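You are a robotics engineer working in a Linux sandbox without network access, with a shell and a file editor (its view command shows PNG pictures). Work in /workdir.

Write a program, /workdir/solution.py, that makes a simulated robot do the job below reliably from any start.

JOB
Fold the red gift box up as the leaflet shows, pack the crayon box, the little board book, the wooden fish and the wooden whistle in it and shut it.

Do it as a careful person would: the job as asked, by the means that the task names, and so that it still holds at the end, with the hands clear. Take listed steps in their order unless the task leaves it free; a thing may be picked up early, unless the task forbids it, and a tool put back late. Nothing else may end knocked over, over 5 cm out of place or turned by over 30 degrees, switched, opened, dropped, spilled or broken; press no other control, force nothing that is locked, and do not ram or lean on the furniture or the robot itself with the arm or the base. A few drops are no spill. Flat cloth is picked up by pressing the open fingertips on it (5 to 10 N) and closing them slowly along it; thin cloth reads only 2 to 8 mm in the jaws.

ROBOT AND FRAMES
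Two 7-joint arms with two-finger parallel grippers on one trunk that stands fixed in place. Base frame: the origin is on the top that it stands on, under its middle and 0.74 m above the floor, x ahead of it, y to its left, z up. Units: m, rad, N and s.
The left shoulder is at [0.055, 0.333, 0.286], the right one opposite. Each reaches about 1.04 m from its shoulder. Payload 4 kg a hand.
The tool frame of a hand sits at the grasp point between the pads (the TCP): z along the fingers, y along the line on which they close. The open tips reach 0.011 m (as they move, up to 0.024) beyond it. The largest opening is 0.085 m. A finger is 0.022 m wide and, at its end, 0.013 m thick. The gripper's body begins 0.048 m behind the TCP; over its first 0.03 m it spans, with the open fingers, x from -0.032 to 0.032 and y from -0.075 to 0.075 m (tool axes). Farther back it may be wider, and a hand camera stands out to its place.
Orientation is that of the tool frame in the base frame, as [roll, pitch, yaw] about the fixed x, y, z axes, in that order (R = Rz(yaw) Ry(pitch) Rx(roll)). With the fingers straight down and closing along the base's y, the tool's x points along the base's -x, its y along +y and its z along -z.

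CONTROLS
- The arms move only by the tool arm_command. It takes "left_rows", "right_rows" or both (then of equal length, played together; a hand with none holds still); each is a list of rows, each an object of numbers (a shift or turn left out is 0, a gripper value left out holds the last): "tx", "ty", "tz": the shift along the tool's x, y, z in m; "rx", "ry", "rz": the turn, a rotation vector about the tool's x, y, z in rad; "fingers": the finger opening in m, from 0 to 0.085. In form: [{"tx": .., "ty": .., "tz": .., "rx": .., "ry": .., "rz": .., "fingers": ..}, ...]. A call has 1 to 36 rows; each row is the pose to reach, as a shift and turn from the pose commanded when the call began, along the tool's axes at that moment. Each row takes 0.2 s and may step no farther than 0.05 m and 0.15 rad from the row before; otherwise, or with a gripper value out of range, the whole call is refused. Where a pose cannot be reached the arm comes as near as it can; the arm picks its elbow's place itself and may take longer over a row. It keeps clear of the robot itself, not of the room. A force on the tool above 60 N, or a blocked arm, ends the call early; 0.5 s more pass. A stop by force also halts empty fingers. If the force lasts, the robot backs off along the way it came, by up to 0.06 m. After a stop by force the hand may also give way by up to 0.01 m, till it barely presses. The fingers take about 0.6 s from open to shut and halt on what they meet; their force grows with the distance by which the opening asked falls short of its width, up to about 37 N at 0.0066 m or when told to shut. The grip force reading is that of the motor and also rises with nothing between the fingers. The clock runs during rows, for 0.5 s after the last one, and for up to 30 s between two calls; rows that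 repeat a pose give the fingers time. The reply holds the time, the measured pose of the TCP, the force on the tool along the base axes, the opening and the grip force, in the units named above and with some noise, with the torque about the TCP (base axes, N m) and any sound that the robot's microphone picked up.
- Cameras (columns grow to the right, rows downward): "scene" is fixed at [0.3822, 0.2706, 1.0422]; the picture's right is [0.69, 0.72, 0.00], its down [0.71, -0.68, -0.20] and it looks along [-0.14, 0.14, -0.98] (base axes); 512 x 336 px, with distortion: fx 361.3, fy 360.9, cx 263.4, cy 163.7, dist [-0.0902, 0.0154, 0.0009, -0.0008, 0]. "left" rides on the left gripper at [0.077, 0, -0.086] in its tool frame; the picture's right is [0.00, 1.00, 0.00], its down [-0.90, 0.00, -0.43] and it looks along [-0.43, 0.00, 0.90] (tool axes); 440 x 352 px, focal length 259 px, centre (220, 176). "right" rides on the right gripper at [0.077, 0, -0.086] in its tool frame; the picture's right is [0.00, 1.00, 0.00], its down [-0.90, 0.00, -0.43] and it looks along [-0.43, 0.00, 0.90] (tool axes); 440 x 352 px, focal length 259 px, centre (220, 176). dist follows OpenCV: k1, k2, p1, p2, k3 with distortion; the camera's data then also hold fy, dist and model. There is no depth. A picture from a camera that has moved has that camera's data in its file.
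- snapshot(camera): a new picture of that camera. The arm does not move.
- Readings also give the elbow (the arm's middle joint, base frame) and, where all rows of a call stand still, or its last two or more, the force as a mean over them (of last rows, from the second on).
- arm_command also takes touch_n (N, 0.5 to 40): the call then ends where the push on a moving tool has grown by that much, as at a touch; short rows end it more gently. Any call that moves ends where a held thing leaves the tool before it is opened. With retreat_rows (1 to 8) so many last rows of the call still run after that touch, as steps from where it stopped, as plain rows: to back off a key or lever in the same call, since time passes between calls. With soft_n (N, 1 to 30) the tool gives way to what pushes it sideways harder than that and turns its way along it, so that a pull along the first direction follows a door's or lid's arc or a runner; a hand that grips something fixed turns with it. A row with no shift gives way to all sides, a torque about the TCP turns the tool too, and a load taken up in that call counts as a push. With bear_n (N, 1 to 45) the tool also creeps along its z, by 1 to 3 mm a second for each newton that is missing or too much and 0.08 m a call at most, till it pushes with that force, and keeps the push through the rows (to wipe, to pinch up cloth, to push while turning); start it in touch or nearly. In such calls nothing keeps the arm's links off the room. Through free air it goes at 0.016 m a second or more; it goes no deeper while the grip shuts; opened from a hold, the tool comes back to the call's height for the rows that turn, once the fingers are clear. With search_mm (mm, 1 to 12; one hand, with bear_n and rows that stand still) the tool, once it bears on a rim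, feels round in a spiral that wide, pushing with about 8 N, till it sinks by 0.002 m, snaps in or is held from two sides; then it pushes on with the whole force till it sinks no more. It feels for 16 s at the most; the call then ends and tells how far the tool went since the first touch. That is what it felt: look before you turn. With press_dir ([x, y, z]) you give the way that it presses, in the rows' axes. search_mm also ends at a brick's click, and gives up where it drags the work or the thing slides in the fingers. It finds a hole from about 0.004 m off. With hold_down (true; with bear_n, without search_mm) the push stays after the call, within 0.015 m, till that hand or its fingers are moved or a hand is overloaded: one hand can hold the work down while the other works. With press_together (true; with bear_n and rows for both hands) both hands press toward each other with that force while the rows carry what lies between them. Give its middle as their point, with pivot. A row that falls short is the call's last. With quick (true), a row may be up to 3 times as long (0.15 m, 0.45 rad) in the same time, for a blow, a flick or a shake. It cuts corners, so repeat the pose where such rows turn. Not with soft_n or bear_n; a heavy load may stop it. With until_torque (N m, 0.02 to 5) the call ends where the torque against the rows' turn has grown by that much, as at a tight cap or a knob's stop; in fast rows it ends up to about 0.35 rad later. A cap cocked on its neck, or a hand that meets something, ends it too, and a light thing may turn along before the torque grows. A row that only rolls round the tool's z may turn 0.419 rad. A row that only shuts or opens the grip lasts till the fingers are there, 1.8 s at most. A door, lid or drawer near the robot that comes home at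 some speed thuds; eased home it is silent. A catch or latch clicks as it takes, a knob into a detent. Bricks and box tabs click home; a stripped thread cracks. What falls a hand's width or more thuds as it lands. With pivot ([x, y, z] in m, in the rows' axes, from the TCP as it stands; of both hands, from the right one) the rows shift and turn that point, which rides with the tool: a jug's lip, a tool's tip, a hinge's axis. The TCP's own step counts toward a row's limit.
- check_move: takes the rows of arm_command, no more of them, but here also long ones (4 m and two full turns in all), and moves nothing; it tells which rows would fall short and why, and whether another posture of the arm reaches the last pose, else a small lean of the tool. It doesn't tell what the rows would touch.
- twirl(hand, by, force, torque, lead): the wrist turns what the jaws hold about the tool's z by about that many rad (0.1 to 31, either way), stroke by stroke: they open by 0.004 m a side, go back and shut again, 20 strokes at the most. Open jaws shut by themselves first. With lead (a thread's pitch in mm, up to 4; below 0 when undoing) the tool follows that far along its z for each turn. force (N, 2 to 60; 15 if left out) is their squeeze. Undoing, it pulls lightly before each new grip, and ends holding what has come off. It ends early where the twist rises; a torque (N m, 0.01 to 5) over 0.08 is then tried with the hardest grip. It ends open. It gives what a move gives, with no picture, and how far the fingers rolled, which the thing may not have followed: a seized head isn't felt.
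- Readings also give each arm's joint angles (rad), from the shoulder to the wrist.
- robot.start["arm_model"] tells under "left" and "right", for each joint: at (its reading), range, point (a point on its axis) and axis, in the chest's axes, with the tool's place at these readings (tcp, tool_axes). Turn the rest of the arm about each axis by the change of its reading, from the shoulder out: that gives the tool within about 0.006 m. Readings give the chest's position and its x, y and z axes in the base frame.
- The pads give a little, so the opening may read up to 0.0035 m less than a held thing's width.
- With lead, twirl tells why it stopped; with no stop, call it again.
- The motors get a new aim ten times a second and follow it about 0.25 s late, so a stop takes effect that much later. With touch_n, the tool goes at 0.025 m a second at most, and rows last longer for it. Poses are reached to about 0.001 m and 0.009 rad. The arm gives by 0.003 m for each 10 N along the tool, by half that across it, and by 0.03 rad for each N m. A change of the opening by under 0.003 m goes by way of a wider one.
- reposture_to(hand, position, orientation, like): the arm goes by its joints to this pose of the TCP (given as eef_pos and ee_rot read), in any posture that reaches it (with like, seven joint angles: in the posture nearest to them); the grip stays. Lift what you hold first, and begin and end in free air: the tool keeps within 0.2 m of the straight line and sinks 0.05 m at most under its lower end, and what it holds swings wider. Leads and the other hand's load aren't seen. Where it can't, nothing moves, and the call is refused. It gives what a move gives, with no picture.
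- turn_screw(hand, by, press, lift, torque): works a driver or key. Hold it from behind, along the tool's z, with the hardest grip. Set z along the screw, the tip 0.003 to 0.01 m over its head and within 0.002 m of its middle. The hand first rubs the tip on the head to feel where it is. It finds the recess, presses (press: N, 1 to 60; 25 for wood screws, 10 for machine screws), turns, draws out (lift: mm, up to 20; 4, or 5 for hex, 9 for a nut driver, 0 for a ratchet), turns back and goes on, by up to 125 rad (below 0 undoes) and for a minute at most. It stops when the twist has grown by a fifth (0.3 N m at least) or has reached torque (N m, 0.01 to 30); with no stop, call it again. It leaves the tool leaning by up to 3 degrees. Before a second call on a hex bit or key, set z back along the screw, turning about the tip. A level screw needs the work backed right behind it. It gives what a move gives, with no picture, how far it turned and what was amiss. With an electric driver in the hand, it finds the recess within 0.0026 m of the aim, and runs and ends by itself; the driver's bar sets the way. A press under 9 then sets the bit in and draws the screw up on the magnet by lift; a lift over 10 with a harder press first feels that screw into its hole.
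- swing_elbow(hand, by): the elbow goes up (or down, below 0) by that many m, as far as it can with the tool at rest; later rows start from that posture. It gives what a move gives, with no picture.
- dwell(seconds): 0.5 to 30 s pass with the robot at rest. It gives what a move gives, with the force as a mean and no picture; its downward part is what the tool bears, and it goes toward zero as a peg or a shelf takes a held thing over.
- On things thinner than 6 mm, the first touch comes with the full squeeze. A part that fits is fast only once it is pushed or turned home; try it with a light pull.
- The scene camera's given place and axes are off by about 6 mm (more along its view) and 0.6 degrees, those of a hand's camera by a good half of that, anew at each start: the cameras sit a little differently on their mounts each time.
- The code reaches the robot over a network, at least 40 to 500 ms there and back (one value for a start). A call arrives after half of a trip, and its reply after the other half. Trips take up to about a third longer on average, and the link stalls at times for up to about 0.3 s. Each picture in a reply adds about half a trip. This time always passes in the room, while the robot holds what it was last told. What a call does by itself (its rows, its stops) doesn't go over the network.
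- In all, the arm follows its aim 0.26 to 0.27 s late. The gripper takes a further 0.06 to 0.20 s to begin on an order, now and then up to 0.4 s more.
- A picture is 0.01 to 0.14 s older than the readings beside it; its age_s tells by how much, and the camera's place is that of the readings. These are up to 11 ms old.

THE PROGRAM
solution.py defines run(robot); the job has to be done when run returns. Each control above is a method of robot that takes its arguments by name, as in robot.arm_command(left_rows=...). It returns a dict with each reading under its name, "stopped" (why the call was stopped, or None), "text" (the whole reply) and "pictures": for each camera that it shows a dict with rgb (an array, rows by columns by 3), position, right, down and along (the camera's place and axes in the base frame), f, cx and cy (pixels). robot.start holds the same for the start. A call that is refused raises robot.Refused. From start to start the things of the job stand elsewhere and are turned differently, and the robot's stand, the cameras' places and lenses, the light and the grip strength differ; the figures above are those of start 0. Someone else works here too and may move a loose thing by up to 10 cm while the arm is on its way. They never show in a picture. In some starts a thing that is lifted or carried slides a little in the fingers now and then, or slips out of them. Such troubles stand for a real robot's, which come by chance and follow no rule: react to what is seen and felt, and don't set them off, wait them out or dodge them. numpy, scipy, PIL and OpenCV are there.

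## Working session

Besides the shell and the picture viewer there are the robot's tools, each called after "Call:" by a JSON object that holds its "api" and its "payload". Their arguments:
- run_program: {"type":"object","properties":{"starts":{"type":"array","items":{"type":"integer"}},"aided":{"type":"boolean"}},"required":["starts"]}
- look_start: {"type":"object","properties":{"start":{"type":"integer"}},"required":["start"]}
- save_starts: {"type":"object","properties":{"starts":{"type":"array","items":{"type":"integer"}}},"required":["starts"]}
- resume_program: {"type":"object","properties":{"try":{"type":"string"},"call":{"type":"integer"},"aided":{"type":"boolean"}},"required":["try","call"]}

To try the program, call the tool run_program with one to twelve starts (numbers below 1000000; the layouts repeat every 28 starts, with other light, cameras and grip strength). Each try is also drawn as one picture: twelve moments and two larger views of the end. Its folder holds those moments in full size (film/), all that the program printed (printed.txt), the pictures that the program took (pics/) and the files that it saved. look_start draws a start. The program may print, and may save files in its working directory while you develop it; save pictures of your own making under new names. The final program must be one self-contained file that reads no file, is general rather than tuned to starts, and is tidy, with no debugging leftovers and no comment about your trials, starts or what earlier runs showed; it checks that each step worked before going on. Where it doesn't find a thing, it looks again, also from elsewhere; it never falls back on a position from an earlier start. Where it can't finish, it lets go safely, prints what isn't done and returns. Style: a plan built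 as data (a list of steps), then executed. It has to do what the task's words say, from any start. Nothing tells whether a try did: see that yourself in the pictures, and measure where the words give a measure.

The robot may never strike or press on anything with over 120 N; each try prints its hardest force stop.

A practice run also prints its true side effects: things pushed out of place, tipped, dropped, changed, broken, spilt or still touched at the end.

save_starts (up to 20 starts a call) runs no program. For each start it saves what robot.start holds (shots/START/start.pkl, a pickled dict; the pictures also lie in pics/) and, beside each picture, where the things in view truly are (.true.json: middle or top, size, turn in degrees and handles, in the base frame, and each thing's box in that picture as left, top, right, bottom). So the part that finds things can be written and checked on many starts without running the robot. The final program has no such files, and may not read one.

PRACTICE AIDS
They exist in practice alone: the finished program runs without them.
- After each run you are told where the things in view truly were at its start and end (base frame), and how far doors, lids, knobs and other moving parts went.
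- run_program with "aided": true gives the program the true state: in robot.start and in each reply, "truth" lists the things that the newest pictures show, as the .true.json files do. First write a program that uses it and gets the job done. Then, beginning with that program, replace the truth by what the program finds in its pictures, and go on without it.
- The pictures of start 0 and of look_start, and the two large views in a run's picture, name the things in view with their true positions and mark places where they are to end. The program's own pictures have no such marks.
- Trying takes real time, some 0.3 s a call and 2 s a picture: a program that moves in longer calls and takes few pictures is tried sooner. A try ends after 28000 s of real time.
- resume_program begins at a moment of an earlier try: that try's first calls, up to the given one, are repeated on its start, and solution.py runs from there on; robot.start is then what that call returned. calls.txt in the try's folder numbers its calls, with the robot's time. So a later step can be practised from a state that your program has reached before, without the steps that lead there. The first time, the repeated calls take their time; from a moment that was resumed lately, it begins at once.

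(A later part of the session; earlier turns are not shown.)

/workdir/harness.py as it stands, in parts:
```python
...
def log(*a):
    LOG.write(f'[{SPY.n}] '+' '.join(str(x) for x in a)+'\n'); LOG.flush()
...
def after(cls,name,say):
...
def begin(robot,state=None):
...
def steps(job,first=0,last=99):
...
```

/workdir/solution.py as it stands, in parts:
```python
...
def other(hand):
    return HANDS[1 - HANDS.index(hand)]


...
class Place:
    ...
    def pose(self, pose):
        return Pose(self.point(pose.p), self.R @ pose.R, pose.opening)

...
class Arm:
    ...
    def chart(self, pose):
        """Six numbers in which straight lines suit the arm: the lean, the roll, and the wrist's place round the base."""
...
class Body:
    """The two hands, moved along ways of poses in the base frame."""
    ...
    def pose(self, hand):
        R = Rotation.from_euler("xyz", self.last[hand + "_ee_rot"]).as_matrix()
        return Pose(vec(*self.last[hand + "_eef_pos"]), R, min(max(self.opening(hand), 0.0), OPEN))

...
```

```bash
cd /workdir; cat parts/4_body.py parts/6_room.py parts/2_card.py
```

```text
# ------------------------------------------------------------------------------------------------ moving
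STIFFNESS = 2500.0  # N for each m that the fingertips are pushed aside


class Body:
    """The two hands, moved along ways of poses in the base frame."""

    def __init__(self, robot):
        self.robot, self.last = robot, robot.start
        self.arm = {hand: Arm(robot.start, hand) for hand in HANDS}
        self.aim = {hand: self.pose(hand) for hand in HANDS}
        self.dice = np.random.default_rng(0)
        self.clicked = False

    def call(self, name, **arguments):
        try:
            reply = getattr(self.robot, name)(**arguments)
        except self.robot.Refused as refusal:
            raise Failed(f"{name} was refused: {refusal}")
        if "left_eef_pos" in reply:
            self.last = reply
        self.clicked |= "click" in reply["text"]
        return reply

    def pose(self, hand):
        R = Rotation.from_euler("xyz", self.last[hand + "_ee_rot"]).as_matrix()
        return Pose(vec(*self.last[hand + "_eef_pos"]), R, min(max(self.opening(hand), 0.0), OPEN))

    def force(self, hand):
        return vec(*self.last[hand + "_contact_force"])

    def opening(self, hand):
        return self.last[hand + "_opening"]

    def balls(self, hand):
        return self.arm[hand].balls(*self.pose(hand)[:2], vec(*self.last[hand + "_elbow"]))

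    def miss(self, hand, pose):
        now = self.pose(hand)
        return max(norm(now.p - pose.p), 0.1 * norm(rotvec(now.R.T @ pose.R)))

    def wait(self, seconds):
        self.call("dwell", seconds=float(seconds))

    def picture(self, hand):
        return self.call("snapshot", camera=hand)["pictures"][hand]

    def play(self, hand, poses, **options):
        """One call with a row for each pose. Gives why it was stopped, or None."""
        p, R, _ = self.aim[hand]
        names = ("tx", "ty", "tz", "rx", "ry", "rz", "fingers")
        rows = [dict(zip(names, map(float, [*(R.T @ (q - p)), *rotvec(R.T @ Q), opening]))) for q, Q, opening in poses]
        stopped = self.call("arm_command", **{hand + "_rows": rows}, **options)["stopped"]
        giving_way = norm(self.force(hand)) > 2.5 and self.miss(hand, poses[-1]) < 0.02 and not stopped and not options
        self.aim[hand] = poses[-1] if giving_way else opened(self.pose(hand), poses[-1].opening)
        return stopped

    def move(self, hand, way, step=0.045, carrying=False):
        """Follow a way. The fingers leaving the card also stops a call; unless something is carried, go on then."""
        todo = densify([self.aim[hand], *way], step)
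        for _ in range(30):
            todo = densify([self.aim[hand], todo[0]]) + todo[1:]
            part, todo = todo[:36], todo[36:]
            stopped = self.play(hand, part)
            if stopped and (carrying or "left the tool" not in stopped):
                raise Failed(f"the {hand} hand was stopped: {stopped}")
            if stopped:
                todo = part[int(np.argmin([self.miss(hand, pose) for pose in part])):] + todo
            if not todo:
                return
        raise Failed(f"the {hand} hand kept being stopped")

    def grip(self, hand, opening):
        """Gives the opening at which the fingers came to rest."""
        self.play(hand, [opened(self.aim[hand], opening)])
        return self.opening(hand)

    def feel(self, hand, pose):
        """Go toward a pose until something is touched. Gives where that was, or None."""
        touched = self.play(hand, densify([self.aim[hand], pose], 0.005)[:36], touch_n=4.0)
        return self.pose(hand) if touched else None

    def press(self, hand, pose, newtons):
        """Set the fingertips down at a pose and keep them pressed there, with no strain to the side."""
        self.move(hand, [shifted(pose, 0.004 * Z)])
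        self.move(hand, [shifted(pose, -0.002 * Z)] * 2, step=0.004)
        sideways = 0 * Z
        for _ in range(3):
            self.play(hand, [shifted(self.aim[hand], sideways / STIFFNESS)] * 4, bear_n=newtons, hold_down=True,
                      press_dir=(pose.R.T @ -Z).tolist())
            sideways = self.force(hand) * (1, 1, 0)
            if norm(sideways) < 3:
                break
        if self.force(hand)[2] < 0.5 * newtons or self.miss(hand, pose) > 0.008:
            raise Failed("the holding hand did not come to bear on the card")

    def push(self, hand, start, end, newtons):
        """Push from one pose to another, and up to 3 mm beyond it till the push is so hard. Gives the shift beyond it."""
        toward, beyond = unit(end.p - start.p), 0.0
        self.move(hand, [start, end, end, end], 0.004)
        for _ in range(3):
            lack = newtons + self.force(hand) @ toward
            if lack < 1 or beyond >= 0.003:
                break
            beyond = min(beyond + lack / STIFFNESS, 0.003)
            self.move(hand, [shifted(end, beyond * toward)] * 3)
        return beyond * toward

    def drag(self, hand, pose, by, newtons):
        """Feel down onto a thing at about a pose, press on it, draw the fingertips along and lift them."""
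        self.move(hand, [raised(pose, 0.025)])
        touch = self.feel(hand, raised(pose, -0.006))
        if touch is None:
            raise Failed("there was nothing under the fingertips")
        touch = opened(touch, pose.opening)
        down = raised(touch, -newtons / STIFFNESS)
        down = shifted(down, self.push(hand, touch, down, newtons))
        self.move(hand, [shifted(down, by)], 0.005)
        self.move(hand, [drawn_back(shifted(down, by), 0.08)])

    def route(self, hand, goal, room, carrying):
        """The best of many ways through the air to a pose, or None where all of them touch something."""
        arm, standing = self.arm[hand], self.balls(other(hand))
        ends = np.array([arm.chart(self.aim[hand]), arm.chart(goal)])
        best = np.inf, None, False
        centre, t = ends, np.linspace(0, 1, 12, endpoint=False)[:, None]
        for spread in (0.15, 0.6, 1.2, 0.4, 0.2):
            chance = self.dice.random((80, 2, 4))
            vias = centre + spread * self.dice.normal(size=(80, 2, 6)) * (0.15, 0.15, 0.6, 0.07, 0.3, 0.06) * chance[:, :1, 3:]
            if centre is ends:
                vias[..., :2] *= 1 - min(spread, 1) * chance[..., :1]
                vias[..., 3] += np.minimum(1.3 * spread * chance[:, :1, 2], 1) * (0.21 - ends[:, 3])
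                vias[..., 5] = np.maximum(ends[:, 5], 0.38 * chance[:, :1, 1])
                vias[0] = ends
            corners = np.concatenate([np.tile(ends[0], (80, 1, 1)), vias, np.tile(ends[1], (80, 1, 1))], 1)
            lines = corners[:, :-1, None] + np.diff(corners, axis=1)[:, :, None] * t
            P, R = arm.charted(np.concatenate([lines.reshape(80, -1, 6), corners[:, -1:]], 1))
            slack, balls = arm.along(P, R)
            free = np.minimum.reduce([gap(balls, standing) - 0.005, arm.from_trunk(balls), room.clearance(balls)])
            near_ends = [free[:, [k]] + 0.3 * norm(balls - balls[:, [k]]) for k in (0, -1)]
            tight = np.maximum(np.minimum(0.04, np.minimum(*near_ends)) - free, 0).max((1, 2))
            strained = np.maximum(np.minimum(0.5, slack[:, [0, -1]].min()) - slack, 0).max(1)
            cost = norm(np.diff(balls[:, :, [0, 1, 12]], axis=1)).mean(-1).sum(1) + 25 * tight + strained
            if carrying:
                cost += 10 * np.maximum(0.07 - room.inside(P), 0).mean(1) + P[..., 2].max(1)
            safe = (free > np.minimum(free[:, [0, -1]].min(1, keepdims=True), 0.004) - 0.004).all((1, 2))
            safe &= slack.min(1) > min(0.05, slack[:, [0, -1]].min()) - 0.01
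            safe &= (P[..., 2].min(1) > ends[:, 5].min() - 0.004) | (not carrying)
            k = np.argmin(cost + 10 * ~safe)
            if cost[k] + 10 * ~safe[k] < best[0]:
                best = cost[k] + 10 * ~safe[k], [Pose(p, Q, goal.opening) for p, Q in zip(P[k], R[k])], safe[k]
                chosen, easy = vias[k], safe[k] and tight[k] < 0.004 and strained[k] < 0.1 and not carrying
            if easy:
                break
            centre = chosen if spread != 0.15 and (best[2] or spread > 1) else ends
        return best[1] if best[2] else None

    def raise_elbow(self, hand):
        """The elbow strays to the side as the arm moves; the ways are planned with it on top."""
        top = self.arm[hand].posture(*self.pose(hand)[:2])[1]
        if norm(top - self.last[hand + "_elbow"]) > 0.055:
            self.call("swing_elbow", hand=hand, by=float(top[2] - self.last[hand + "_elbow"][2] + 0.02))

    def travel(self, hand, goal, room, carrying=False):
        if gap(self.arm[hand].along(*arrays([goal]))[1], self.balls(other(hand))).min() < -0.01:
            raise Blocked(f"the other arm is in the {hand} hand's way")
        if self.miss(hand, goal) > 0.004:
            self.raise_elbow(hand)
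            way = self.route(hand, goal, room, carrying) or self.route(hand, goal, room, carrying)
            if way is None:
                raise Blocked(f"no free way for the {hand} hand")
            self.move(hand, thinned(way, 0.025, 0.09)[1:], carrying=carrying)
            self.raise_elbow(hand)
        if self.miss(hand, goal) > 0.003 or self.aim[hand].opening != goal.opening:
            self.move(hand, [goal], carrying=carrying)
        if self.miss(hand, goal) > 0.005:
            raise Blocked(f"the {hand} hand did not get to its place")


# ------------------------------------------------------------------------------------------------ the room
TABLE_DEPTH = 0.70  # from the table's free side to the side along the wall
TALL = 0.28  # whatever else stands on the table is taken to be this high
CELL = 0.01


class Room:
    """The table, the wall behind it, what else stands on it, and the things of the job."""

    def __init__(self, posts):
        self.posts, self.points = posts, grid((-0.6, -1.3), (1.1, 1.3), CELL)
        self.sides, self.things, self.toys, self.toy_middles = [], None, None, []
        self.apart = np.zeros(self.points.shape[:2])

    def outline_table(self, pictures):
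        """The table's sides as (outward normal, distance): those where the floor shows, and the far one."""
        floor = share(pictures, self.points, [picture.floor for picture in pictures])[0] > 0.35
        plain = share(pictures, self.points, [picture.plain for picture in pictures])[0] > 0.5
        brink = floor & morph(plain & ~floor, cv2.MORPH_DILATE, 2) & morph(~floor, cv2.MORPH_DILATE, 1)
        slope = unit(np.stack(np.gradient(ndimage.gaussian_filter(1.0 * floor - plain, 2)), -1))[brink]

        def longest(angles, depth):
            best = 0, None, None
            for angle in angles:
                out = heading(angle)
                at = np.sort(self.points[brink][slope @ out[:2] > 0.8] @ out)
                at = at[(at > (self.posts @ out).max() + 0.02) & (at < (self.posts @ out).min() + depth)]
                votes = np.searchsorted(at, at + 1.5 * CELL) - np.arange(len(at))
                if len(at) and votes.max() > best[0]:
                    best = votes.max(), angle, at[np.argmax(votes)]
            return best

        votes, angle, distance = longest(np.arange(0, 360, 0.5), TABLE_DEPTH)
        if votes < 25:
            raise Failed("the table's edge was not seen")
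        self.sides = [(heading(angle + 180), TABLE_DEPTH - distance), (heading(angle), distance)]
        ends = [longest([angle + side], np.inf) for side in (90, -90)]
        self.sides += [(heading(angle), distance) for votes, angle, distance in ends if votes > 15]

    def widen(self, point):
        """The table was met at a point: move out any side that was taken to pass inside it."""
        self.sides = [(out, max(distance, point @ out + 0.01)) for out, distance in self.sides]

    def find_others(self, pictures, ours):
        """Mark where the table is not seen to be bare, except at the points of the job's own things."""
        plain, views = share(pictures, self.points, [picture.plain for picture in pictures])
        from_posts = norm(self.points[:, :, None] - self.posts).min(-1)
        bare = (plain > 0.5) | (from_posts < 0.075) | (views == 0) & (from_posts < 0.16) | (self.inside(self.points) < 0.025)
        bare |= cKDTree(ours[:, :2]).query(self.points[..., :2], distance_upper_bound=0.03)[0] < 0.025
        blobs, _ = ndimage.label(~bare, np.ones((3, 3)))
        others = morph(~bare & (np.bincount(blobs.ravel()) > 5)[blobs], cv2.MORPH_CLOSE, 4)
        self.apart = CELL * ndimage.distance_transform_edt(~others)

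    def put(self, card, toys):
        """Note where the points of the card and of the toys on the table now are."""
        self.things, self.toys = cKDTree(np.concatenate([card, *toys])), cKDTree(np.concatenate([[9 * Z], *toys]))
        self.toy_middles = [toy.mean(0) for toy in toys]

    def from_toys(self, points):
        """How far points are from the toys on the table, up to 0.06."""
        distance, near = np.full(points.shape[:-1], 0.06), np.zeros(points.shape[:-1], bool)
        for middle in self.toy_middles:
            near |= norm(points - middle) < 0.11
        distance[near] = np.minimum(self.toys.query(points[near], distance_upper_bound=0.06)[0], 0.06)
        return distance

    def inside(self, points):
        """How far points lie inside the table's outline."""
        return np.min([distance - points @ out for out, distance in self.sides], 0)

    def from_others(self, points):
        """How far points are from the wall and from whatever is no part of the job."""
        cells = (points[..., :2] - self.points[0, 0, :2]) / CELL
        level = ndimage.map_coordinates(self.apart, cells.reshape(-1, 2).T, order=1, mode="nearest").reshape(cells.shape[:-1])
        distance = np.hypot(level, np.maximum(points[..., 2] - TALL, 0))
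        return np.minimum(distance, self.sides[0][1] - points @ self.sides[0][0]) if self.sides else distance

    def clearance(self, balls):
        """How far each ball of an arm is from the table and all that is on it."""
        distance = np.minimum(self.from_others(balls), balls[..., 2])
        if self.things is not None:
            low = balls[..., 2] < self.things.maxes[2] + 0.1
            distance[low] = np.minimum(distance[low], self.things.query(balls[low], distance_upper_bound=0.1)[0])
        return distance - RADII


# ------------------------------------------------------------------------------------------------ the things
THICK = 0.003
SIDES = (1, -1)
Panel = namedtuple("Panel", "parent hinge axis outline")


def card_panels():
    """The flat card in mm: for each panel its parent, a point on its crease, the way it runs from there, its outline."""
    def mirrored(half):
        return half + [(-u, v) for u, v in half[::-1]]

    panels = {
        "base": (None, (0, 0), Y, mirrored([(98.2, -59), (98.2, 59)])),
        "front": ("base", (0, -59), -Y, mirrored([(0.1, -107), (7, -109), (13, -117.4), (95, -117.4), (95, -59)])),
        "back": ("base", (0, 59), Y, mirrored([(95, 59), (95, 118)])),
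        "lid": ("back", (0, 118), Y, mirrored([(87, 118), (87, 232)])),
        "tuck": ("lid", (0, 232), Y, mirrored([(82, 232), (82, 268), (74.5, 280), (63, 285.3)]))}
    ear = [(95, 62), (149.5, 62), (149.5, 99.5), (126, 113.5), (95, 115)]
    for s in SIDES:
        for name, parent, outline in (
                ("front ear", "front", [(u, -v) for u, v in ear]),
                ("back ear", "back", ear),
                ("wing", "lid", [(87, 121), (104, 128), (121, 144.5), (136.7, 171), (136.7, 208.5), (87, 226)]),
                ("outer", "base", [(98.2, -59.5), (157.2, -59.5), (157.2, 59.5), (98.2, 59.5)]),
                ("top", ("outer", s), [(157.2, -55), (164.2, -55), (164.2, 55), (157.2, 55)]),
                ("inner", ("top", s), [(164.2, -55), (221.3, -53), (221.3, 53), (164.2, 55)])):
            panels[name, s] = parent, (s * outline[0][0], 0), s * X, [(s * u, v) for u, v in outline]
    return {name: Panel(parent, vec(*hinge, 1.5) / 1000, np.cross(run, Z), np.pad(outline, ((0, 0), (0, 1))) / 1000)
            for name, (parent, hinge, run, outline) in panels.items()}


def rim(outline, spacing):
    """Points along a flat outline, and the outward normal at each."""
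    points, normals = [], []
    ahead = np.roll(outline, -1, 0)
    sense = np.sign(np.cross(outline, ahead)[:, 2].sum())
    for a, b in zip(outline, ahead):
        count = int(np.ceil(norm(b - a) / spacing))
        points += [a + (b - a) * (k + 0.5) / count for k in range(count)]
        normals += [sense * np.cross(unit(b - a), Z)] * count
    return np.array(points), np.array(normals)


def surface(outline, spacing):
    """Points spread evenly over a flat outline."""
    low, high = outline.min(0), outline.max(0)
    counts = np.ceil((high - low)[:2] / spacing).astype(int)
    cells = np.indices(counts).reshape(2, -1).T
    points = low[:2] + (cells + 0.5) / counts * (high - low)[:2]
    inside = [cv2.pointPolygonTest(np.float32(outline[:, :2]), tuple(point), False) >= 0 for point in points]
    return np.pad(points[inside], ((0, 0), (0, 1)))


CARD = card_panels()
CREASES = [name for name in CARD if name != "base"]
RIMS = {name: rim(panel.outline, 0.007) for name, panel in CARD.items()}
SURFACES = {name: surface(panel.outline, 0.02) for name, panel in CARD.items()}


def folded(angles):
    """Each panel's turn and shift in the box's frame, with the creases bent by these angles."""
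    bends = matrix([CARD[name].axis * np.radians(angles.get(name, 0.0)) for name in CREASES])
    frames = {"base": (np.eye(3), np.zeros(3))}
    for name, bend in zip(CREASES, bends):
        R, p = frames[CARD[name].parent]
        frames[name] = R @ bend, R @ (CARD[name].hinge - bend @ CARD[name].hinge) + p
    return frames


def card_points(angles, rims=True):
    """Points on the folded card in the box's frame."""
    return np.concatenate([(np.r_[SURFACES[name], RIMS[name][0][::2]] if rims else SURFACES[name]) @ R.T + p
                           for name, (R, p) in folded(angles).items()])


TOY_HEIGHT = 0.017
Toy = namedtuple("Toy", "hues outline width")


def toy(hues, half):
    """A toy by its range of hues and half of its outline in mm: x along it, y across it, 0 where it is gripped."""
    outline = np.pad(half + [(x, -y) for x, y in half[::-1]], ((0, 0), (0, 1))) / 1000
    return Toy(hues, outline, 2 * outline[:, 1].max())


TOYS = {"crayon box": toy((38, 62), [(-39, 23), (39, 23)]),
        "board book": toy((190, 240), [(-27, 27), (27, 27)]),
        "wooden fish": toy((13, 35), [(-39, 14), (-24, 6), (-12, 15), (2, 18), (15, 15), (27, 4)]),
        "wooden whistle": toy((95, 170), [(-41, 10), (41, 10)])}


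def toy_points(name, place):
    """Points round a toy's top, and its middle."""
    return place.point(np.r_[TOYS[name].outline, rim(TOYS[name].outline, 0.008)[0], [0 * Z]] + TOY_HEIGHT * Z)
```

```bash
cd /workdir; cat harness.py; cat sm lg; cat kinmock.py; cat parts/3_arm.py; cat runs/066_start81/calls.txt | cut -c1-200
```

```text
"""dev wrapper: logs to log.txt in the run folder, saves state_<step>.pkl for resuming"""
import sys,time,pickle,traceback,builtins
sys.path.insert(0,'/workdir')
import gift as G
from gift import *
np.set_printoptions(precision=4,suppress=True,linewidth=220)
NAMES={'crayon box':'crayon box','board book':'little board book','wooden fish':'wooden fish','wooden whistle':'wooden whistle'}
LOG=None; SPY=None
def log(*a):
    LOG.write(f'[{SPY.n}] '+' '.join(str(x) for x in a)+'\n'); LOG.flush()
def short(k): return ''.join(w[0] for w in k.split()) if isinstance(k,str) else ('r' if k[1]>0 else 'l')+''.join(w[0] for w in k[0].split())
def angs(A,m=2.5): return ' '.join(f'{short(k)}={v:.0f}' for k,v in A.items() if abs(v)>=m)
class Spy:
    def __init__(s,robot,n=0):
        s.r=robot; s.start=robot.start; s.Refused=robot.Refused; s.n=n; s.T={}; s.note(robot.start); s.npic=0
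    def note(s,r):
        for t in (r.get('truth') or []): s.T[t['name'].replace('red gift box ','')]=t
    def __getattr__(s,name):
        def f(**k):
            r=getattr(s.r,name)(**k); s.n+=1; s.note(r)
            if name=='snapshot': s.npic+=1
            if name in ('arm_command','dwell') and JOB and JOB[0].eyes.place is not None: trace(s,r,k)
            if r.get('stopped') and 'touch_n' not in k: log('   STOP',r['stopped'][:110])
            for l in r['text'].split('\n'):
                if 'short' in l: log('   SHORT',l[:220])
                if 'heard' in l: log('   SOUND',l[:100])
            return r
        return f
    def place(s,near=None):
        if 'red gift box' not in s.T: return None
        b=s.T['red gift box']; y=b['yaw']
        if near is not None and abs(wrap(y-near.numbers[2]))>90: y+=180
        return Place(*b['centre'][:2],y)
    def now(s): return ' '.join(''.join(w[0] for w in n.split())+'=%d'%round(t['now']) for n,t in s.T.items() if 'now' in t and abs(t['now'])>2.5)
    def err(s,P):
        T=s.place(P)
        return '' if T is None else 'err(u,v,yaw) %.1f %.1f %.1f'%(*(1000*T.local(P.p)[:2]),wrap(P.numbers[2]-T.numbers[2]))
JOB=[];TR=None;LASTT={}
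def trace(s,r,k):
    P=JOB[0].eyes.place; h='left' if 'left_rows' in k else 'right' if 'right_rows' in k else LASTT.get('h','left'); LASTT['h']=h
    R=Rotation.from_euler('xyz',r[h+'_ee_rot']).as_matrix(); o=max(r[h+'_opening'],0); tip=P.local(vec(*r[h+'_eef_pos'])+R[:,2]*reach(min(o,.085)))
    ch=[]
    for w in [''.join(x[0] for x in n.split())+'=%d'%round(t['now']) for n,t in s.T.items() if 'now' in t]:
        a,v=w.split('=')
        if abs(LASTT.get(a,0)-int(v))>1: ch.append(w); LASTT[a]=int(v)
    F=lambda h: ' '.join('%d'%round(x) for x in vec(*r[h+'_contact_force'])@P.R)
    TR.write('[%d] %s %s o%.1f F(%s) Fo(%s) %s %s%s\n'%(s.n,h[0],' '.join('%.0f'%(1000*x) for x in tip),1000*o,F(h),F(other(h)),' '.join(ch),s.err(P)[12:],' STOP' if r.get('stopped') else '')); TR.flush()
def after(cls,name,say):
    f=getattr(cls,name)
    def g(self,*a,**k):
        t=time.process_time()
        try: r=f(self,*a,**k)
        except Failed:
            if name=='check_box': log('  FAILED check_box',say(self,None,*a))
            raise
        m=say(self,r,*a)
        if m is not None: log(' ',name,m,'(%.0fs)'%(time.process_time()-t) if time.process_time()-t>5 else '')
        return r
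    setattr(cls,name,g)
def toyerr(name,P):
    t=SPY.T.get(NAMES[name])
    if P is None: return f'{name} none'
    return f'{name} {P.numbers}'+('' if t is None else ' err %.1f %.1f yaw %.0f'%(*(1000*P.local(vec(*t['centre']))[:2]),wrap(2*(P.numbers[2]-t['yaw']))/2))
LASTA={}
def diff(now):
    out=[]
    for w in now.split():
        k,v=w.split('=')
        if abs(LASTA.get(k,0)-int(v))>2: out.append(w); LASTA[k]=int(v)
    return ' '.join(out)
TN={'front':'front wall','back':'back wall','lid':'lid','tuck':'tuck flap','front ear':'front ear','back ear':'back ear','wing':'lid wing','outer':'outer wall','top':'wall top','inner':'inner wall'}
def TRUE(k):
    n=TN[k] if isinstance(k,str) else ('right ' if k[1]>0 else 'left ')+TN[k[0]]
    return SPY.T.get(n,{}).get('now',0)
def hook():
    G.print=lambda *a: (log('PRINT',*a),builtins.print(*a))
    after(Eyes,'look',lambda e,r,*a: f'{np.round(e.place.numbers,3)} {SPY.err(e.place)} | {angs({k:v for k,v in r.items() if abs(v-TRUE(k))>6},0)} | T {diff(SPY.now())}')
    after(Eyes,'survey',lambda e,r: f'{e.place.numbers} {SPY.err(e.place)} sides {[(round(float(np.degrees(np.arctan2(o[1],o[0])))),round(float(d),3)) for o,d in e.room.sides]}')
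    after(Eyes,'spot_toy',lambda e,r,p,name,*a: toyerr(name,r)+' scores %s'%np.round(SCORES[-2:],2))
    after(Eyes,'check_box',lambda e,r,h: f'q={FITS[-1][2]:.2f} d={np.round(1000*e.place.local(FITS[-1][0].p)[:2],1)} {wrap(FITS[-1][0].numbers[2]-e.place.numbers[2]):.1f} {SPY.err(e.place)}')
    def dev(b,h): return norm(b.arm[h].posture(*b.pose(h)[:2])[1]-b.last[h+'_elbow'])
    cl=Body.call
    def call(b,name,**k):
        d0={h:dev(b,h) for h in HANDS}; r=cl(b,name,**k)
        for h in HANDS:
            if abs(dev(b,h)-d0[h])>0.03 and ELBOW: log('     elbow',name[:5],h[0],'%.2f->%.2f'%(d0[h],dev(b,h)),'J3 %.2f J6 %.2f J7 %.2f'%tuple(b.last[h+'_joint angles'][i] for i in (2,5,6)))
        return r
    Body.call=call
    after(Body,'wait',lambda b,r,s: f'{s} '+diff(SPY.now()) if s>2 else None)
    after(Planner,'destination',lambda p,r,*a: '%.2f '%r[0]+' ; '.join(f'{h} {len(pl)} -> {pl[-1].numbers}' for h,_,pl in r[1] or []))
    after(Planner,'setting_aside',lambda p,r,n,*a: f'{n} {r[0]:.2f} {r[1].hand} {r[1].way[1].p}')
    ss=G.slot_shifts
    def slot_shifts(*a):
        r=ss(*a); log('  slot_shifts',[np.round(1000*x).tolist() for x in r]); return r
    G.slot_shifts=slot_shifts
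    after(Job,'put_down',lambda j,r,*a: None if r else 'MET SOMETHING')
    after(Planner,'drawing',lambda p,r,*a: f'{r[0]:.2f} {r[1]} lean {np.degrees(np.arccos(-r[2][1].R[2,2])):.0f} by {r[3]}')
    after(Eyes,'toy_in_box',lambda e,r,n: f'{n} {e.packed[n].numbers if r else None} score {SCORES[-1]:.2f} true '+(str(SPY.place(e.place).local(vec(*SPY.T[NAMES[n]]["centre"]))) if NAMES[n] in SPY.T else ''))
    after(Job,'holds',lambda j,r,h,n: f'{r} {j.body.opening(h):.4f}')
    after(Job,'nip',lambda j,r,h: f'{h} {j.body.opening(h):.4f}')
    def chosen(j,r,states,rate):
        here=j.eyes.place.numbers[None]
        return f'{here[0]} {r[0]} cost {rate(here)[0][0]:.2f} lying {j.planner.lying(here,states)[0]:.2f}'
    after(Job,'bring_box',chosen)
    st,mm,fc=G.search_toy,G.mismatch,G.fit_card
    def search_toy(*a,**k):
        r=st(*a,**k); SCORES.append(r[1]); return r
    def mismatch(*a):
        r=mm(*a); MIS.append(int(r)); return r
    def fit(p,pl,A,*a,**k):
        r=fc(p,pl,A,*a,**k); FITS.append(r)
        if len(p)>1: log('      fit q=%.2f mis=%d'%(r[2],mm(p,*r[:2])),angs({k:v for k,v in r[1].items() if abs(v-A.get(k,0))>4}))
        return r
    G.search_toy,G.mismatch,G.fit_card=search_toy,mismatch,fit
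ELBOW=False;FITS=[];SCORES=[];MIS=[]
KEEP=('packed','lens','place','angles','toys','overview','ours')
def save(job,name):
    e=job.eyes; d={k:getattr(e,k) for k in KEEP}; ov=d.pop('overview'); import os,gzip
    if not os.path.exists('overview.gz'): pickle.dump(ov[-2:],gzip.open('overview.gz','wb',1))
    pickle.dump((d,e.room.__dict__,job.body.aim,SPY.n,SPY.T),gzip.open(name,'wb',1))
def restore(job,path):
    import gzip,os; d,room,aim,n,T=pickle.load(gzip.open(path,'rb')); d['overview']=pickle.load(gzip.open(os.path.dirname(path)+'/overview.gz','rb')); job.eyes.__dict__.update(d); job.room.__dict__.update(room); job.body.aim={h:opened(job.body.pose(h),aim[h].opening) for h in HANDS}; SPY.n=n; SPY.T={**T,**SPY.T}
def begin(robot,state=None):
    global LOG,SPY,TR
    TR=open('trace.txt','w')
    LOG=open('log.txt','w'); SPY=Spy(robot); hook()
    if state and 'arm_model' not in robot.start:
        SPY.start=dict(pickle.load(open('/workdir/shots/0/start.pkl','rb')),**robot.start)
    job=Job(SPY); JOB.append(job)
    if state: restore(job,'/workdir/runs/'+state)
    return job,SPY
def steps(job,first=0,last=99):
    for k,step in list(enumerate(G.PLAN))[first:last+1]:
        t=time.process_time(); log('STEP',k,step.name)
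        try: ok=G.carry_out(job,step)
        except Exception: log(traceback.format_exc()); raise
        log('END',k,ok,'cpu %.0f'%(time.process_time()-t),'pics',SPY.npic,'t %.0f'%job.body.last['time_s'])
        if not ok: print('FAILED at',k,step.name); return False
        save(job,f'state_{k}.pkl')
    return True
def verbose(job,names=None):
    b=job.body; f=b.play
    def play(hand,poses,**o):
        r=f(hand,poses,**o); P=job.eyes.place; p=b.pose(hand); tip=P.local(p.p+p.R[:,2]*reach(p.opening))
        now=' '.join(w for w in SPY.now().split() if names is None or w.split('=')[0] in names)
        t=SPY.T.get('red gift box')
        log('    ',hand[0],'tip',np.round(1000*tip,1),'o %.1f'%(1000*b.opening(hand)),'F',np.round(b.force(hand)@P.R,0),'Fo',np.round(b.force(other(hand))@P.R,0),now,SPY.err(P),t and t['tilt']); return r
    b.play=play
def verbose_in(job,step_idx,names):
    """log the moves of the working hand during one step's perform"""
    f=job.perform
    def perform(*a):
        old=job.body.play; verbose(job,names)
        try: return f(*a)
        finally: job.body.play=old
    job.perform=perform
def fine(job):
    """one call per waypoint"""
    b=job.body; m=b.move
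    def move(hand,way,step=0.045,carrying=False):
        if len(way)<14 and step<0.02:
            for p in way: m(hand,[p],step,carrying)
        else: m(hand,way,step,carrying)
    b.move=move
#!/usr/bin/env python
"""sm [n]: summary of newest n runs"""
import sys,glob,re
n=int(sys.argv[1]) if len(sys.argv)>1 else 1
for r in sorted(glob.glob('/workdir/runs/*'))[-n:]:
    try: L=open(r+'/log.txt').read().split('\n')
    except: print(r,'no log'); continue
    ends=[re.match(r'\[(\d+)\] END (\d+) (\w+)',l) for l in L]; ends=[e for e in ends if e]
    last=[l for l in L if ' END ' in l][-1:] or ['']
    print('==',r.split('/')[-1],' '.join(f'{e[2]}@{e[1]}'+('' if e[3]=='True' else 'FAIL') for e in ends),'|',last[0].split('pics')[-1], 'cpu',sum(int(re.search(r'cpu (\d+)',l)[1]) for l in L if ' END ' in l))
    for l in L:
        if re.search('PRINT|STOP|SHORT|FAILED|Error|SOUND.*(thud|crack)',l) and 'left the tool' not in l: print('  ',re.sub(' +',' ',l)[:200])
#!/bin/bash
# lg [n] : log of newest run(s)
d=$(ls -d /workdir/runs/* | tail -${1:-1})
for r in $d; do echo "== $r"; sed -e 's/err(u,v,yaw)/e/' -e 's/  */ /g' $r/log.txt | grep -v -E "${2:-zzzz}" | cut -c1-${W:-170}; done
from t6 import *
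class B(Body):
    def __init__(s,arm,aim): s.arm=arm; s.aim=dict(aim); s.dice=np.random.default_rng(0); s.clicked=False
    def balls(s,h): return s.arm[h].along(*arrays([s.aim[h]]))[1][0]
    def pose(s,h): return s.aim[h]
    def raise_elbow(s,h): pass
    def move(s,h,way,*a,**k): s.aim[h]=way[-1]
    def travel(s,h,goal,room,carrying=False):
        t=time.time()
        try: Body.travel(s,h,goal,room,carrying); ok='ok'
        except Failed: ok='FAIL'; raise
        finally:
            bl=s.arm[h].along(*arrays([goal]))[1][0]
            if s.verbose: print('   travel',h,goal.p,'j0 %.0f'%np.degrees(s.arm[h].chart(goal)[4]),ok,'trunk %.3f(%d) gap %.3f room %.3f'%(s.arm[h].from_trunk(bl).min(),s.arm[h].from_trunk(bl).argmin(),gap(bl,s.balls(other(h))).min(),room.clearance(bl).min()),'%.1fs'%(time.time()-t))
    verbose=True
def mockjob(run,k,layout):
    d,rd,aim=load_state(run,k); s=load(layout); arm={h:Arm(s,h) for h in HANDS}
    job=Job.__new__(Job); job.body=B(arm,aim); job.eyes=e=Eyes(job.body); e.__dict__.update(d); e.room.__dict__.update(rd); job.room,job.planner=e.room,e.planner
    e.photograph=lambda h: None
    return job
# ------------------------------------------------------------------------------------------------ the arms
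UPPER_ARM, FOREARM, WRIST = 0.421, 0.3144, 0.3095
BASE_RADIUS = 0.06
HAND_BALLS = np.array([  # tool x, y, z and radius
    [0, 0, -0.005, 0.026], [0, 0.05, -0.02, 0.02], [0, -0.05, -0.02, 0.02], [0, 0.055, -0.055, 0.024],
    [0, -0.055, -0.055, 0.024], [0, 0.055, -0.085, 0.024], [0, -0.055, -0.085, 0.024], [0, 0, -0.075, 0.04],
    [0, 0, -0.12, 0.045], [0, 0, -0.17, 0.046], [0, 0, -0.22, 0.046], [0, 0, -0.27, 0.05], [0.077, 0, -0.1, 0.026],
    [0.06, 0.025, -0.165, 0.025], [0.06, -0.025, -0.165, 0.025], [-0.042, 0, -0.105, 0.026]])
FORE_BALLS, UPPER_BALLS = np.linspace(0, 1, 6), vec(0.85, 0.65, 0.45, 0.25)
RADII = np.r_[HAND_BALLS[:, 3], np.full(len(FORE_BALLS) + len(UPPER_BALLS), 0.056)]
OUTER = len(HAND_BALLS) + 3  # the balls of the hand, the wrist and half of the forearm


class Arm:
    """One arm with its elbow up: what it reaches and where its links then are."""

    def __init__(self, start, hand):
        model, chest = start["arm_model"][hand], np.array(start["chest axes"]).T
        foot, shoulder = (chest @ point + start["chest position"] for point in model["point"][:2])
        self.shoulder = vec(foot[0], foot[1], shoulder[2])
        self.limit = np.array(model["range"])[:, 1]

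    def posture(self, P, R):
        """Joint angles (rad), elbow and wrist for tool poses P (..., 3) and R (..., 3, 3)."""
        wrist = P - WRIST * R[..., 2]
        d, along = norm(wrist - self.shoulder), unit(wrist - self.shoulder)
        side = unit(np.cross(Z, along))
        c = np.clip((UPPER_ARM ** 2 + d ** 2 - FOREARM ** 2) / (2 * UPPER_ARM * d), -1, 1)[..., None]
        upper = c * along + np.sqrt(1 - c ** 2) * np.cross(along, side)
        elbow = self.shoulder + UPPER_ARM * upper
        fore, ahead = unit(wrist - elbow), np.cross(side, Z)
        M = np.stack([np.cross(side, fore), side, fore], -2) @ R
        bend = (d ** 2 - UPPER_ARM ** 2 - FOREARM ** 2) / (2 * UPPER_ARM * FOREARM)
        joints = [np.arctan2(ahead[..., 1], ahead[..., 0]), np.arctan2((upper * ahead).sum(-1), upper[..., 2]), 0 * d,
                  np.arccos(np.clip(bend, -1, 1)), np.arctan2(M[..., 1, 2], M[..., 0, 2]),
                  np.arccos(np.clip(M[..., 2, 2], -1, 1)), np.arctan2(M[..., 2, 1], M[..., 2, 0])]
        return np.stack(joints, -1), elbow, wrist

    def balls(self, P, R, elbow):
        """The centres (..., n, 3) of the balls that cover the hand and the links."""
        wrist = P - WRIST * R[..., 2]
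        links = [wrist + (elbow - wrist) * t for t in FORE_BALLS]
        links += [self.shoulder + (elbow - self.shoulder) * t for t in UPPER_BALLS]
        hand = P[..., None, :] + HAND_BALLS[:, :3] @ np.swapaxes(R, -1, -2)
        return np.concatenate([hand, np.stack(links, -2)], -2)

    def along(self, P, R):
        """At each pose of ways (..., n, 3): the slack (rad) to joint limits and singular postures, and the balls."""
        joints, elbow, _ = self.posture(P, R)
        slack = np.minimum((self.limit - np.abs(joints)).min(-1), np.minimum(joints[..., 3] - 0.3, joints[..., 5] - 0.1))
        jump = np.abs(np.diff(joints, axis=-2, prepend=joints[..., :1, :])).max(-1)
        return np.where(jump > 3.2, -1.0, slack), self.balls(P, R, elbow)

    def from_trunk(self, balls):
        """How far each ball is from the pillar and from the bases of the arms."""
        def post(x, y, radius):
            return norm(balls[..., :2] - (x, y)) - RADII - radius
        own = post(*self.shoulder[:2], BASE_RADIUS)
        own[(np.arange(len(RADII)) >= OUTER) | (balls[..., 2] > 0.52)] = np.inf
        pillar = post(0, 0, np.interp(balls[..., 2], [0.15, 0.22], [0.05, 0.022]))
        return np.minimum.reduce([own, pillar, post(self.shoulder[0], -self.shoulder[1], BASE_RADIUS)])

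    def chart(self, pose):
        """Six numbers in which straight lines suit the arm: the lean, the roll, and the wrist's place round the base."""
        joints, _, wrist = self.posture(pose.p, pose.R)
        local = matrix(-joints[0] * Z) @ pose.R
        lean = unit(np.cross(-Z, local[:, 2])) * np.arccos(np.clip(-local[2, 2], -1, 1))
        camera = matrix(-lean) @ local[:, 0]
        roll = np.arctan2(camera[1], camera[0])
        roll += 2 * np.pi * np.round((joints[6] - roll) / (2 * np.pi))
        return vec(lean[0], lean[1], roll, norm((wrist - self.shoulder)[:2]), joints[0], pose.p[2])

    def charted(self, chart):
        """The tool poses for numbers (..., 6) of the chart."""
        swing = matrix(chart[..., 4:5] * Z)
        R = swing @ matrix(chart[..., :3] * vec(1, 1, 0)) @ matrix(chart[..., 2:3] * Z) @ tool(X)
        P = self.shoulder + chart[..., 3:4] * swing[..., 0] + WRIST * R[..., 2]
        P[..., 2] = chart[..., 5]
        return P, R


def gap(a, b):
    """How far each ball (..., n, 3) of one arm is from the other arm's."""
    square = (a ** 2).sum(-1)[..., :, None] + (b ** 2).sum(-1)[..., None, :] - 2 * a @ np.swapaxes(b, -1, -2)
    return (np.sqrt(np.maximum(square, 0)) - RADII).min(-1) - RADII


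1 1.0 s arm_command
2 1.9 s arm_command
3 3.8 s arm_command
4 3.9 s snapshot
5 6.5 s arm_command
6 6.7 s snapshot
7 9.3 s arm_command
8 9.4 s snapshot
9 12.1 s arm_command
10 12.2 s snapshot
11 14.9 s arm_command
12 15.1 s snapshot
13 16.3 s arm_command
14 16.4 s snapshot
15 19.1 s arm_command
16 19.2 s snapshot
17 21.9 s arm_command
18 22.0 s snapshot
19 24.6 s arm_command
20 24.8 s snapshot
21 27.4 s arm_command
22 27.5 s snapshot
23 52.0 s arm_command
24 53.1 s swing_elbow
25 56.5 s arm_command
26 57.4 s swing_elbow
27 58.3 s arm_command
28 59.9 s arm_command
29 60.9 s swing_elbow
30 61.9 s arm_command
31 62.8 s swing_elbow
32 63.7 s arm_command
33 64.7 s swing_elbow
34 65.6 s arm_command
35 66.5 s arm_command
36 67.5 s swing_elbow
37 68.3 s arm_command
38 69.3 s swing_elbow
39 70.2 s arm_command
40 71.2 s swing_elbow
41 72.0 s arm_command
42 72.9 s arm_command
43 73.7 s arm_command
44 75.4 s arm_command
45 75.5 s snapshot
46 77.6 s arm_command
47 77.7 s snapshot
48 78.8 s arm_command
49 78.9 s snapshot
50 79.9 s arm_command
51 80.0 s snapshot
52 82.5 s arm_command
53 82.6 s snapshot
54 86.9 s arm_command
55 87.0 s snapshot
56 89.6 s arm_command
57 89.8 s snapshot
58 92.4 s arm_command
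59 92.5 s snapshot
60 95.1 s arm_command
61 95.3 s snapshot
62 97.9 s arm_command
63 98.0 s snapshot
64 129.0 s swing_elbow
65 130.8 s arm_command
66 131.8 s swing_elbow
67 132.8 s arm_command
68 133.8 s swing_elbow
69 134.8 s arm_command
70 135.8 s swing_elbow
71 136.6 s arm_command
72 138.5 s swing_elbow
73 144.3 s arm_command
74 145.3 s swing_elbow
75 146.3 s arm_command
76 147.2 s arm_command
77 148.2 s swing_elbow
78 149.1 s arm_command
79 150.0 s swing_elbow
80 151.0 s arm_command
81 152.0 s swing_elbow
82 152.9 s arm_command
83 153.9 s swing_elbow
84 159.7 s arm_command
85 162.6 s swing_elbow
86 163.4 s arm_command
87 164.3 s arm_command
88 168.4 s arm_command
89 168.5 s snapshot
90 171.1 s arm_command
91 171.2 s snapshot
92 173.8 s arm_command
93 174.0 s snapshot
94 176.6 s arm_command
95 176.8 s snapshot
96 179.4 s arm_command
97 179.5 s snapshot
98 183.8 s arm_command
99 183.9 s snapshot
100 186.5 s arm_command
101 186.7 s snapshot
102 189.3 s arm_command
103 189.4 s snapshot
104 192.1 s arm_command
105 192.2 s snapshot
106 194.8 s arm_command
107 194.9 s snapshot
108 226.0 s swing_elbow
109 229.3 s arm_command
110 230.4 s swing_elbow
111 231.2 s arm_command
112 232.3 s swing_elbow
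113 233.3 s arm_command
114 234.2 s swing_elbow
115 235.1 s arm_command
116 236.1 s swing_elbow
117 237.0 s arm_command
118 238.0 s arm_command
119 239.0 s swing_elbow
120 239.9 s arm_command
121 240.9 s swing_elbow
122 241.9 s arm_command
123 242.8 s swing_elbow
124 243.7 s arm_command
125 244.7 s swing_elbow
126 248.0 s arm_command
127 250.7 s swing_elbow
128 251.5 s arm_command
129 257.3 s arm_command
130 258.1 s arm_command
131 259.0 s arm_command
132 263.1 s arm_command
133 263.2 s snapshot
134 265.8 s arm_command
135 265.9 s snapshot
136 268.6 s arm_command
137 268.7 s snapshot
138 271.4 s arm_command
139 271.6 s snapshot
140 274.2 s arm_command
141 274.4 s snapshot
142 278.6 s arm_command
143 278.7 s snapshot
144 281.4 s arm_command
145 281.5 s snapshot
146 284.1 s arm_command
147 284.2 s snapshot
148 286.8 s arm_command
149 287.0 s snapshot
150 289.6 s arm_command
151 289.7 s snapshot
152 321.1 s swing_elbow
153 324.0 s arm_command
154 325.0 s swing_elbow
155 325.8 s arm_command
156 326.8 s swing_elbow
157 327.8 s arm_command
158 328.7 s swing_elbow
159 329.6 s arm_command
160 330.5 s swing_elbow
161 331.5 s arm_command
162 332.4 s arm_command
163 333.3 s swing_elbow
164 334.2 s arm_command
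165 335.1 s swing_elbow
166 336.1 s arm_command
167 337.1 s swing_elbow
168 337.9 s arm_command
169 339.0 s swing_elbow
170 342.4 s arm_command
171 345.5 s swing_elbow
172 346.4 s arm_command
173 352.2 s arm_command
```

```bash
cd /workdir; ls runs/066_start73 runs/066_start73/film; tail -60 runs/066_start73/calls.txt | cut -c1-220
```

```text
runs/066_start73:
calls.txt
film
film.png
pics
printed.txt
solution.py

runs/066_start73/film:
00_0s.png
01_61s.png
02_112s.png
03_212s.png
04_332s.png
05_475s.png
06_669s.png
07_920s.png
08_1200s.png
09_1482s.png
10_1735s.png
11_2023s.png
622 1811.2 s arm_command
623 1813.4 s arm_command
624 1814.5 s arm_command
625 1816.5 s arm_command
626 1822.7 s arm_command
627 1822.8 s snapshot
628 1829.6 s arm_command
629 1829.8 s snapshot
630 1848.5 s arm_command
631 1850.2 s swing_elbow
632 1856.0 s arm_command
633 1861.3 s arm_command
634 1862.8 s swing_elbow
635 1866.2 s arm_command
636 1868.2 s arm_command
637 1869.6 s arm_command
638 1872.3 s arm_command
639 1874.5 s arm_command
640 1877.1 s arm_command
641 1887.8 s dwell
642 1889.0 s arm_command
643 1890.8 s arm_command
644 1891.9 s arm_command
645 1895.9 s arm_command
646 1896.8 s arm_command
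647 1897.8 s arm_command
648 1903.6 s arm_command
649 1903.8 s snapshot
650 1908.6 s arm_command
651 1908.7 s snapshot
652 1918.9 s arm_command
653 1921.0 s swing_elbow
654 1926.8 s arm_command
655 1928.0 s swing_elbow
656 1931.4 s arm_command
657 1931.5 s snapshot
658 1937.5 s arm_command
659 1937.7 s snapshot
660 1960.0 s arm_command
661 1961.8 s swing_elbow
662 1965.6 s arm_command
663 1965.7 s snapshot
664 1967.2 s arm_command
665 1969.0 s arm_command
666 1970.1 s arm_command
667 1972.2 s arm_command
668 1976.2 s arm_command
669 1977.5 s swing_elbow
670 1980.8 s arm_command
671 1981.0 s snapshot
672 1987.0 s arm_command
673 1987.1 s snapshot
674 2007.9 s arm_command
675 2012.0 s arm_command
676 2012.2 s snapshot
677 2013.7 s arm_command
678 2015.5 s arm_command
679 2017.5 s arm_command
680 2019.6 s arm_command
681 2023.3 s arm_command
```

```bash
cd /workdir; python - <<'E'
s=open('harness.py').read()
s=s.replace("    after(Body,'wait',","""    tv=Body.travel
    def travel(b,h,goal,*a,**k):
        try: return tv(b,h,goal,*a,**k)
        except Failed as e: log('   TRAVELFAIL',h,np.round(goal.p,3),'j0 %.0f'%np.degrees(b.arm[h].chart(goal)[4]),'from',np.round(b.pose(h).p,3),'other',np.round(b.pose(other(h)).p,3),e); raise
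    Body.travel=travel
    after(Body,'wait',""",1)
open('harness.py','w').write(s)
E
cat > dev_all.py <<'E'
import sys; sys.path.insert(0,'/workdir')
from harness import *
def run(robot):
    job,spy=begin(robot)
    steps(job,0)
E
cp solution.py solution_066.py; cp dev_all.py solution.py; python build.py; cat build.py
```

```text
1909 lines
import glob,sys
src=''.join(open(f).read() for f in sorted(glob.glob('/workdir/parts/[0-9]*.py'))).rstrip()+'\n'
open('/workdir/gift.py','w').write(src)
if len(sys.argv)>1: open('/workdir/solution.py','w').write(src)
print(len(src.split('\n')),'lines')
```

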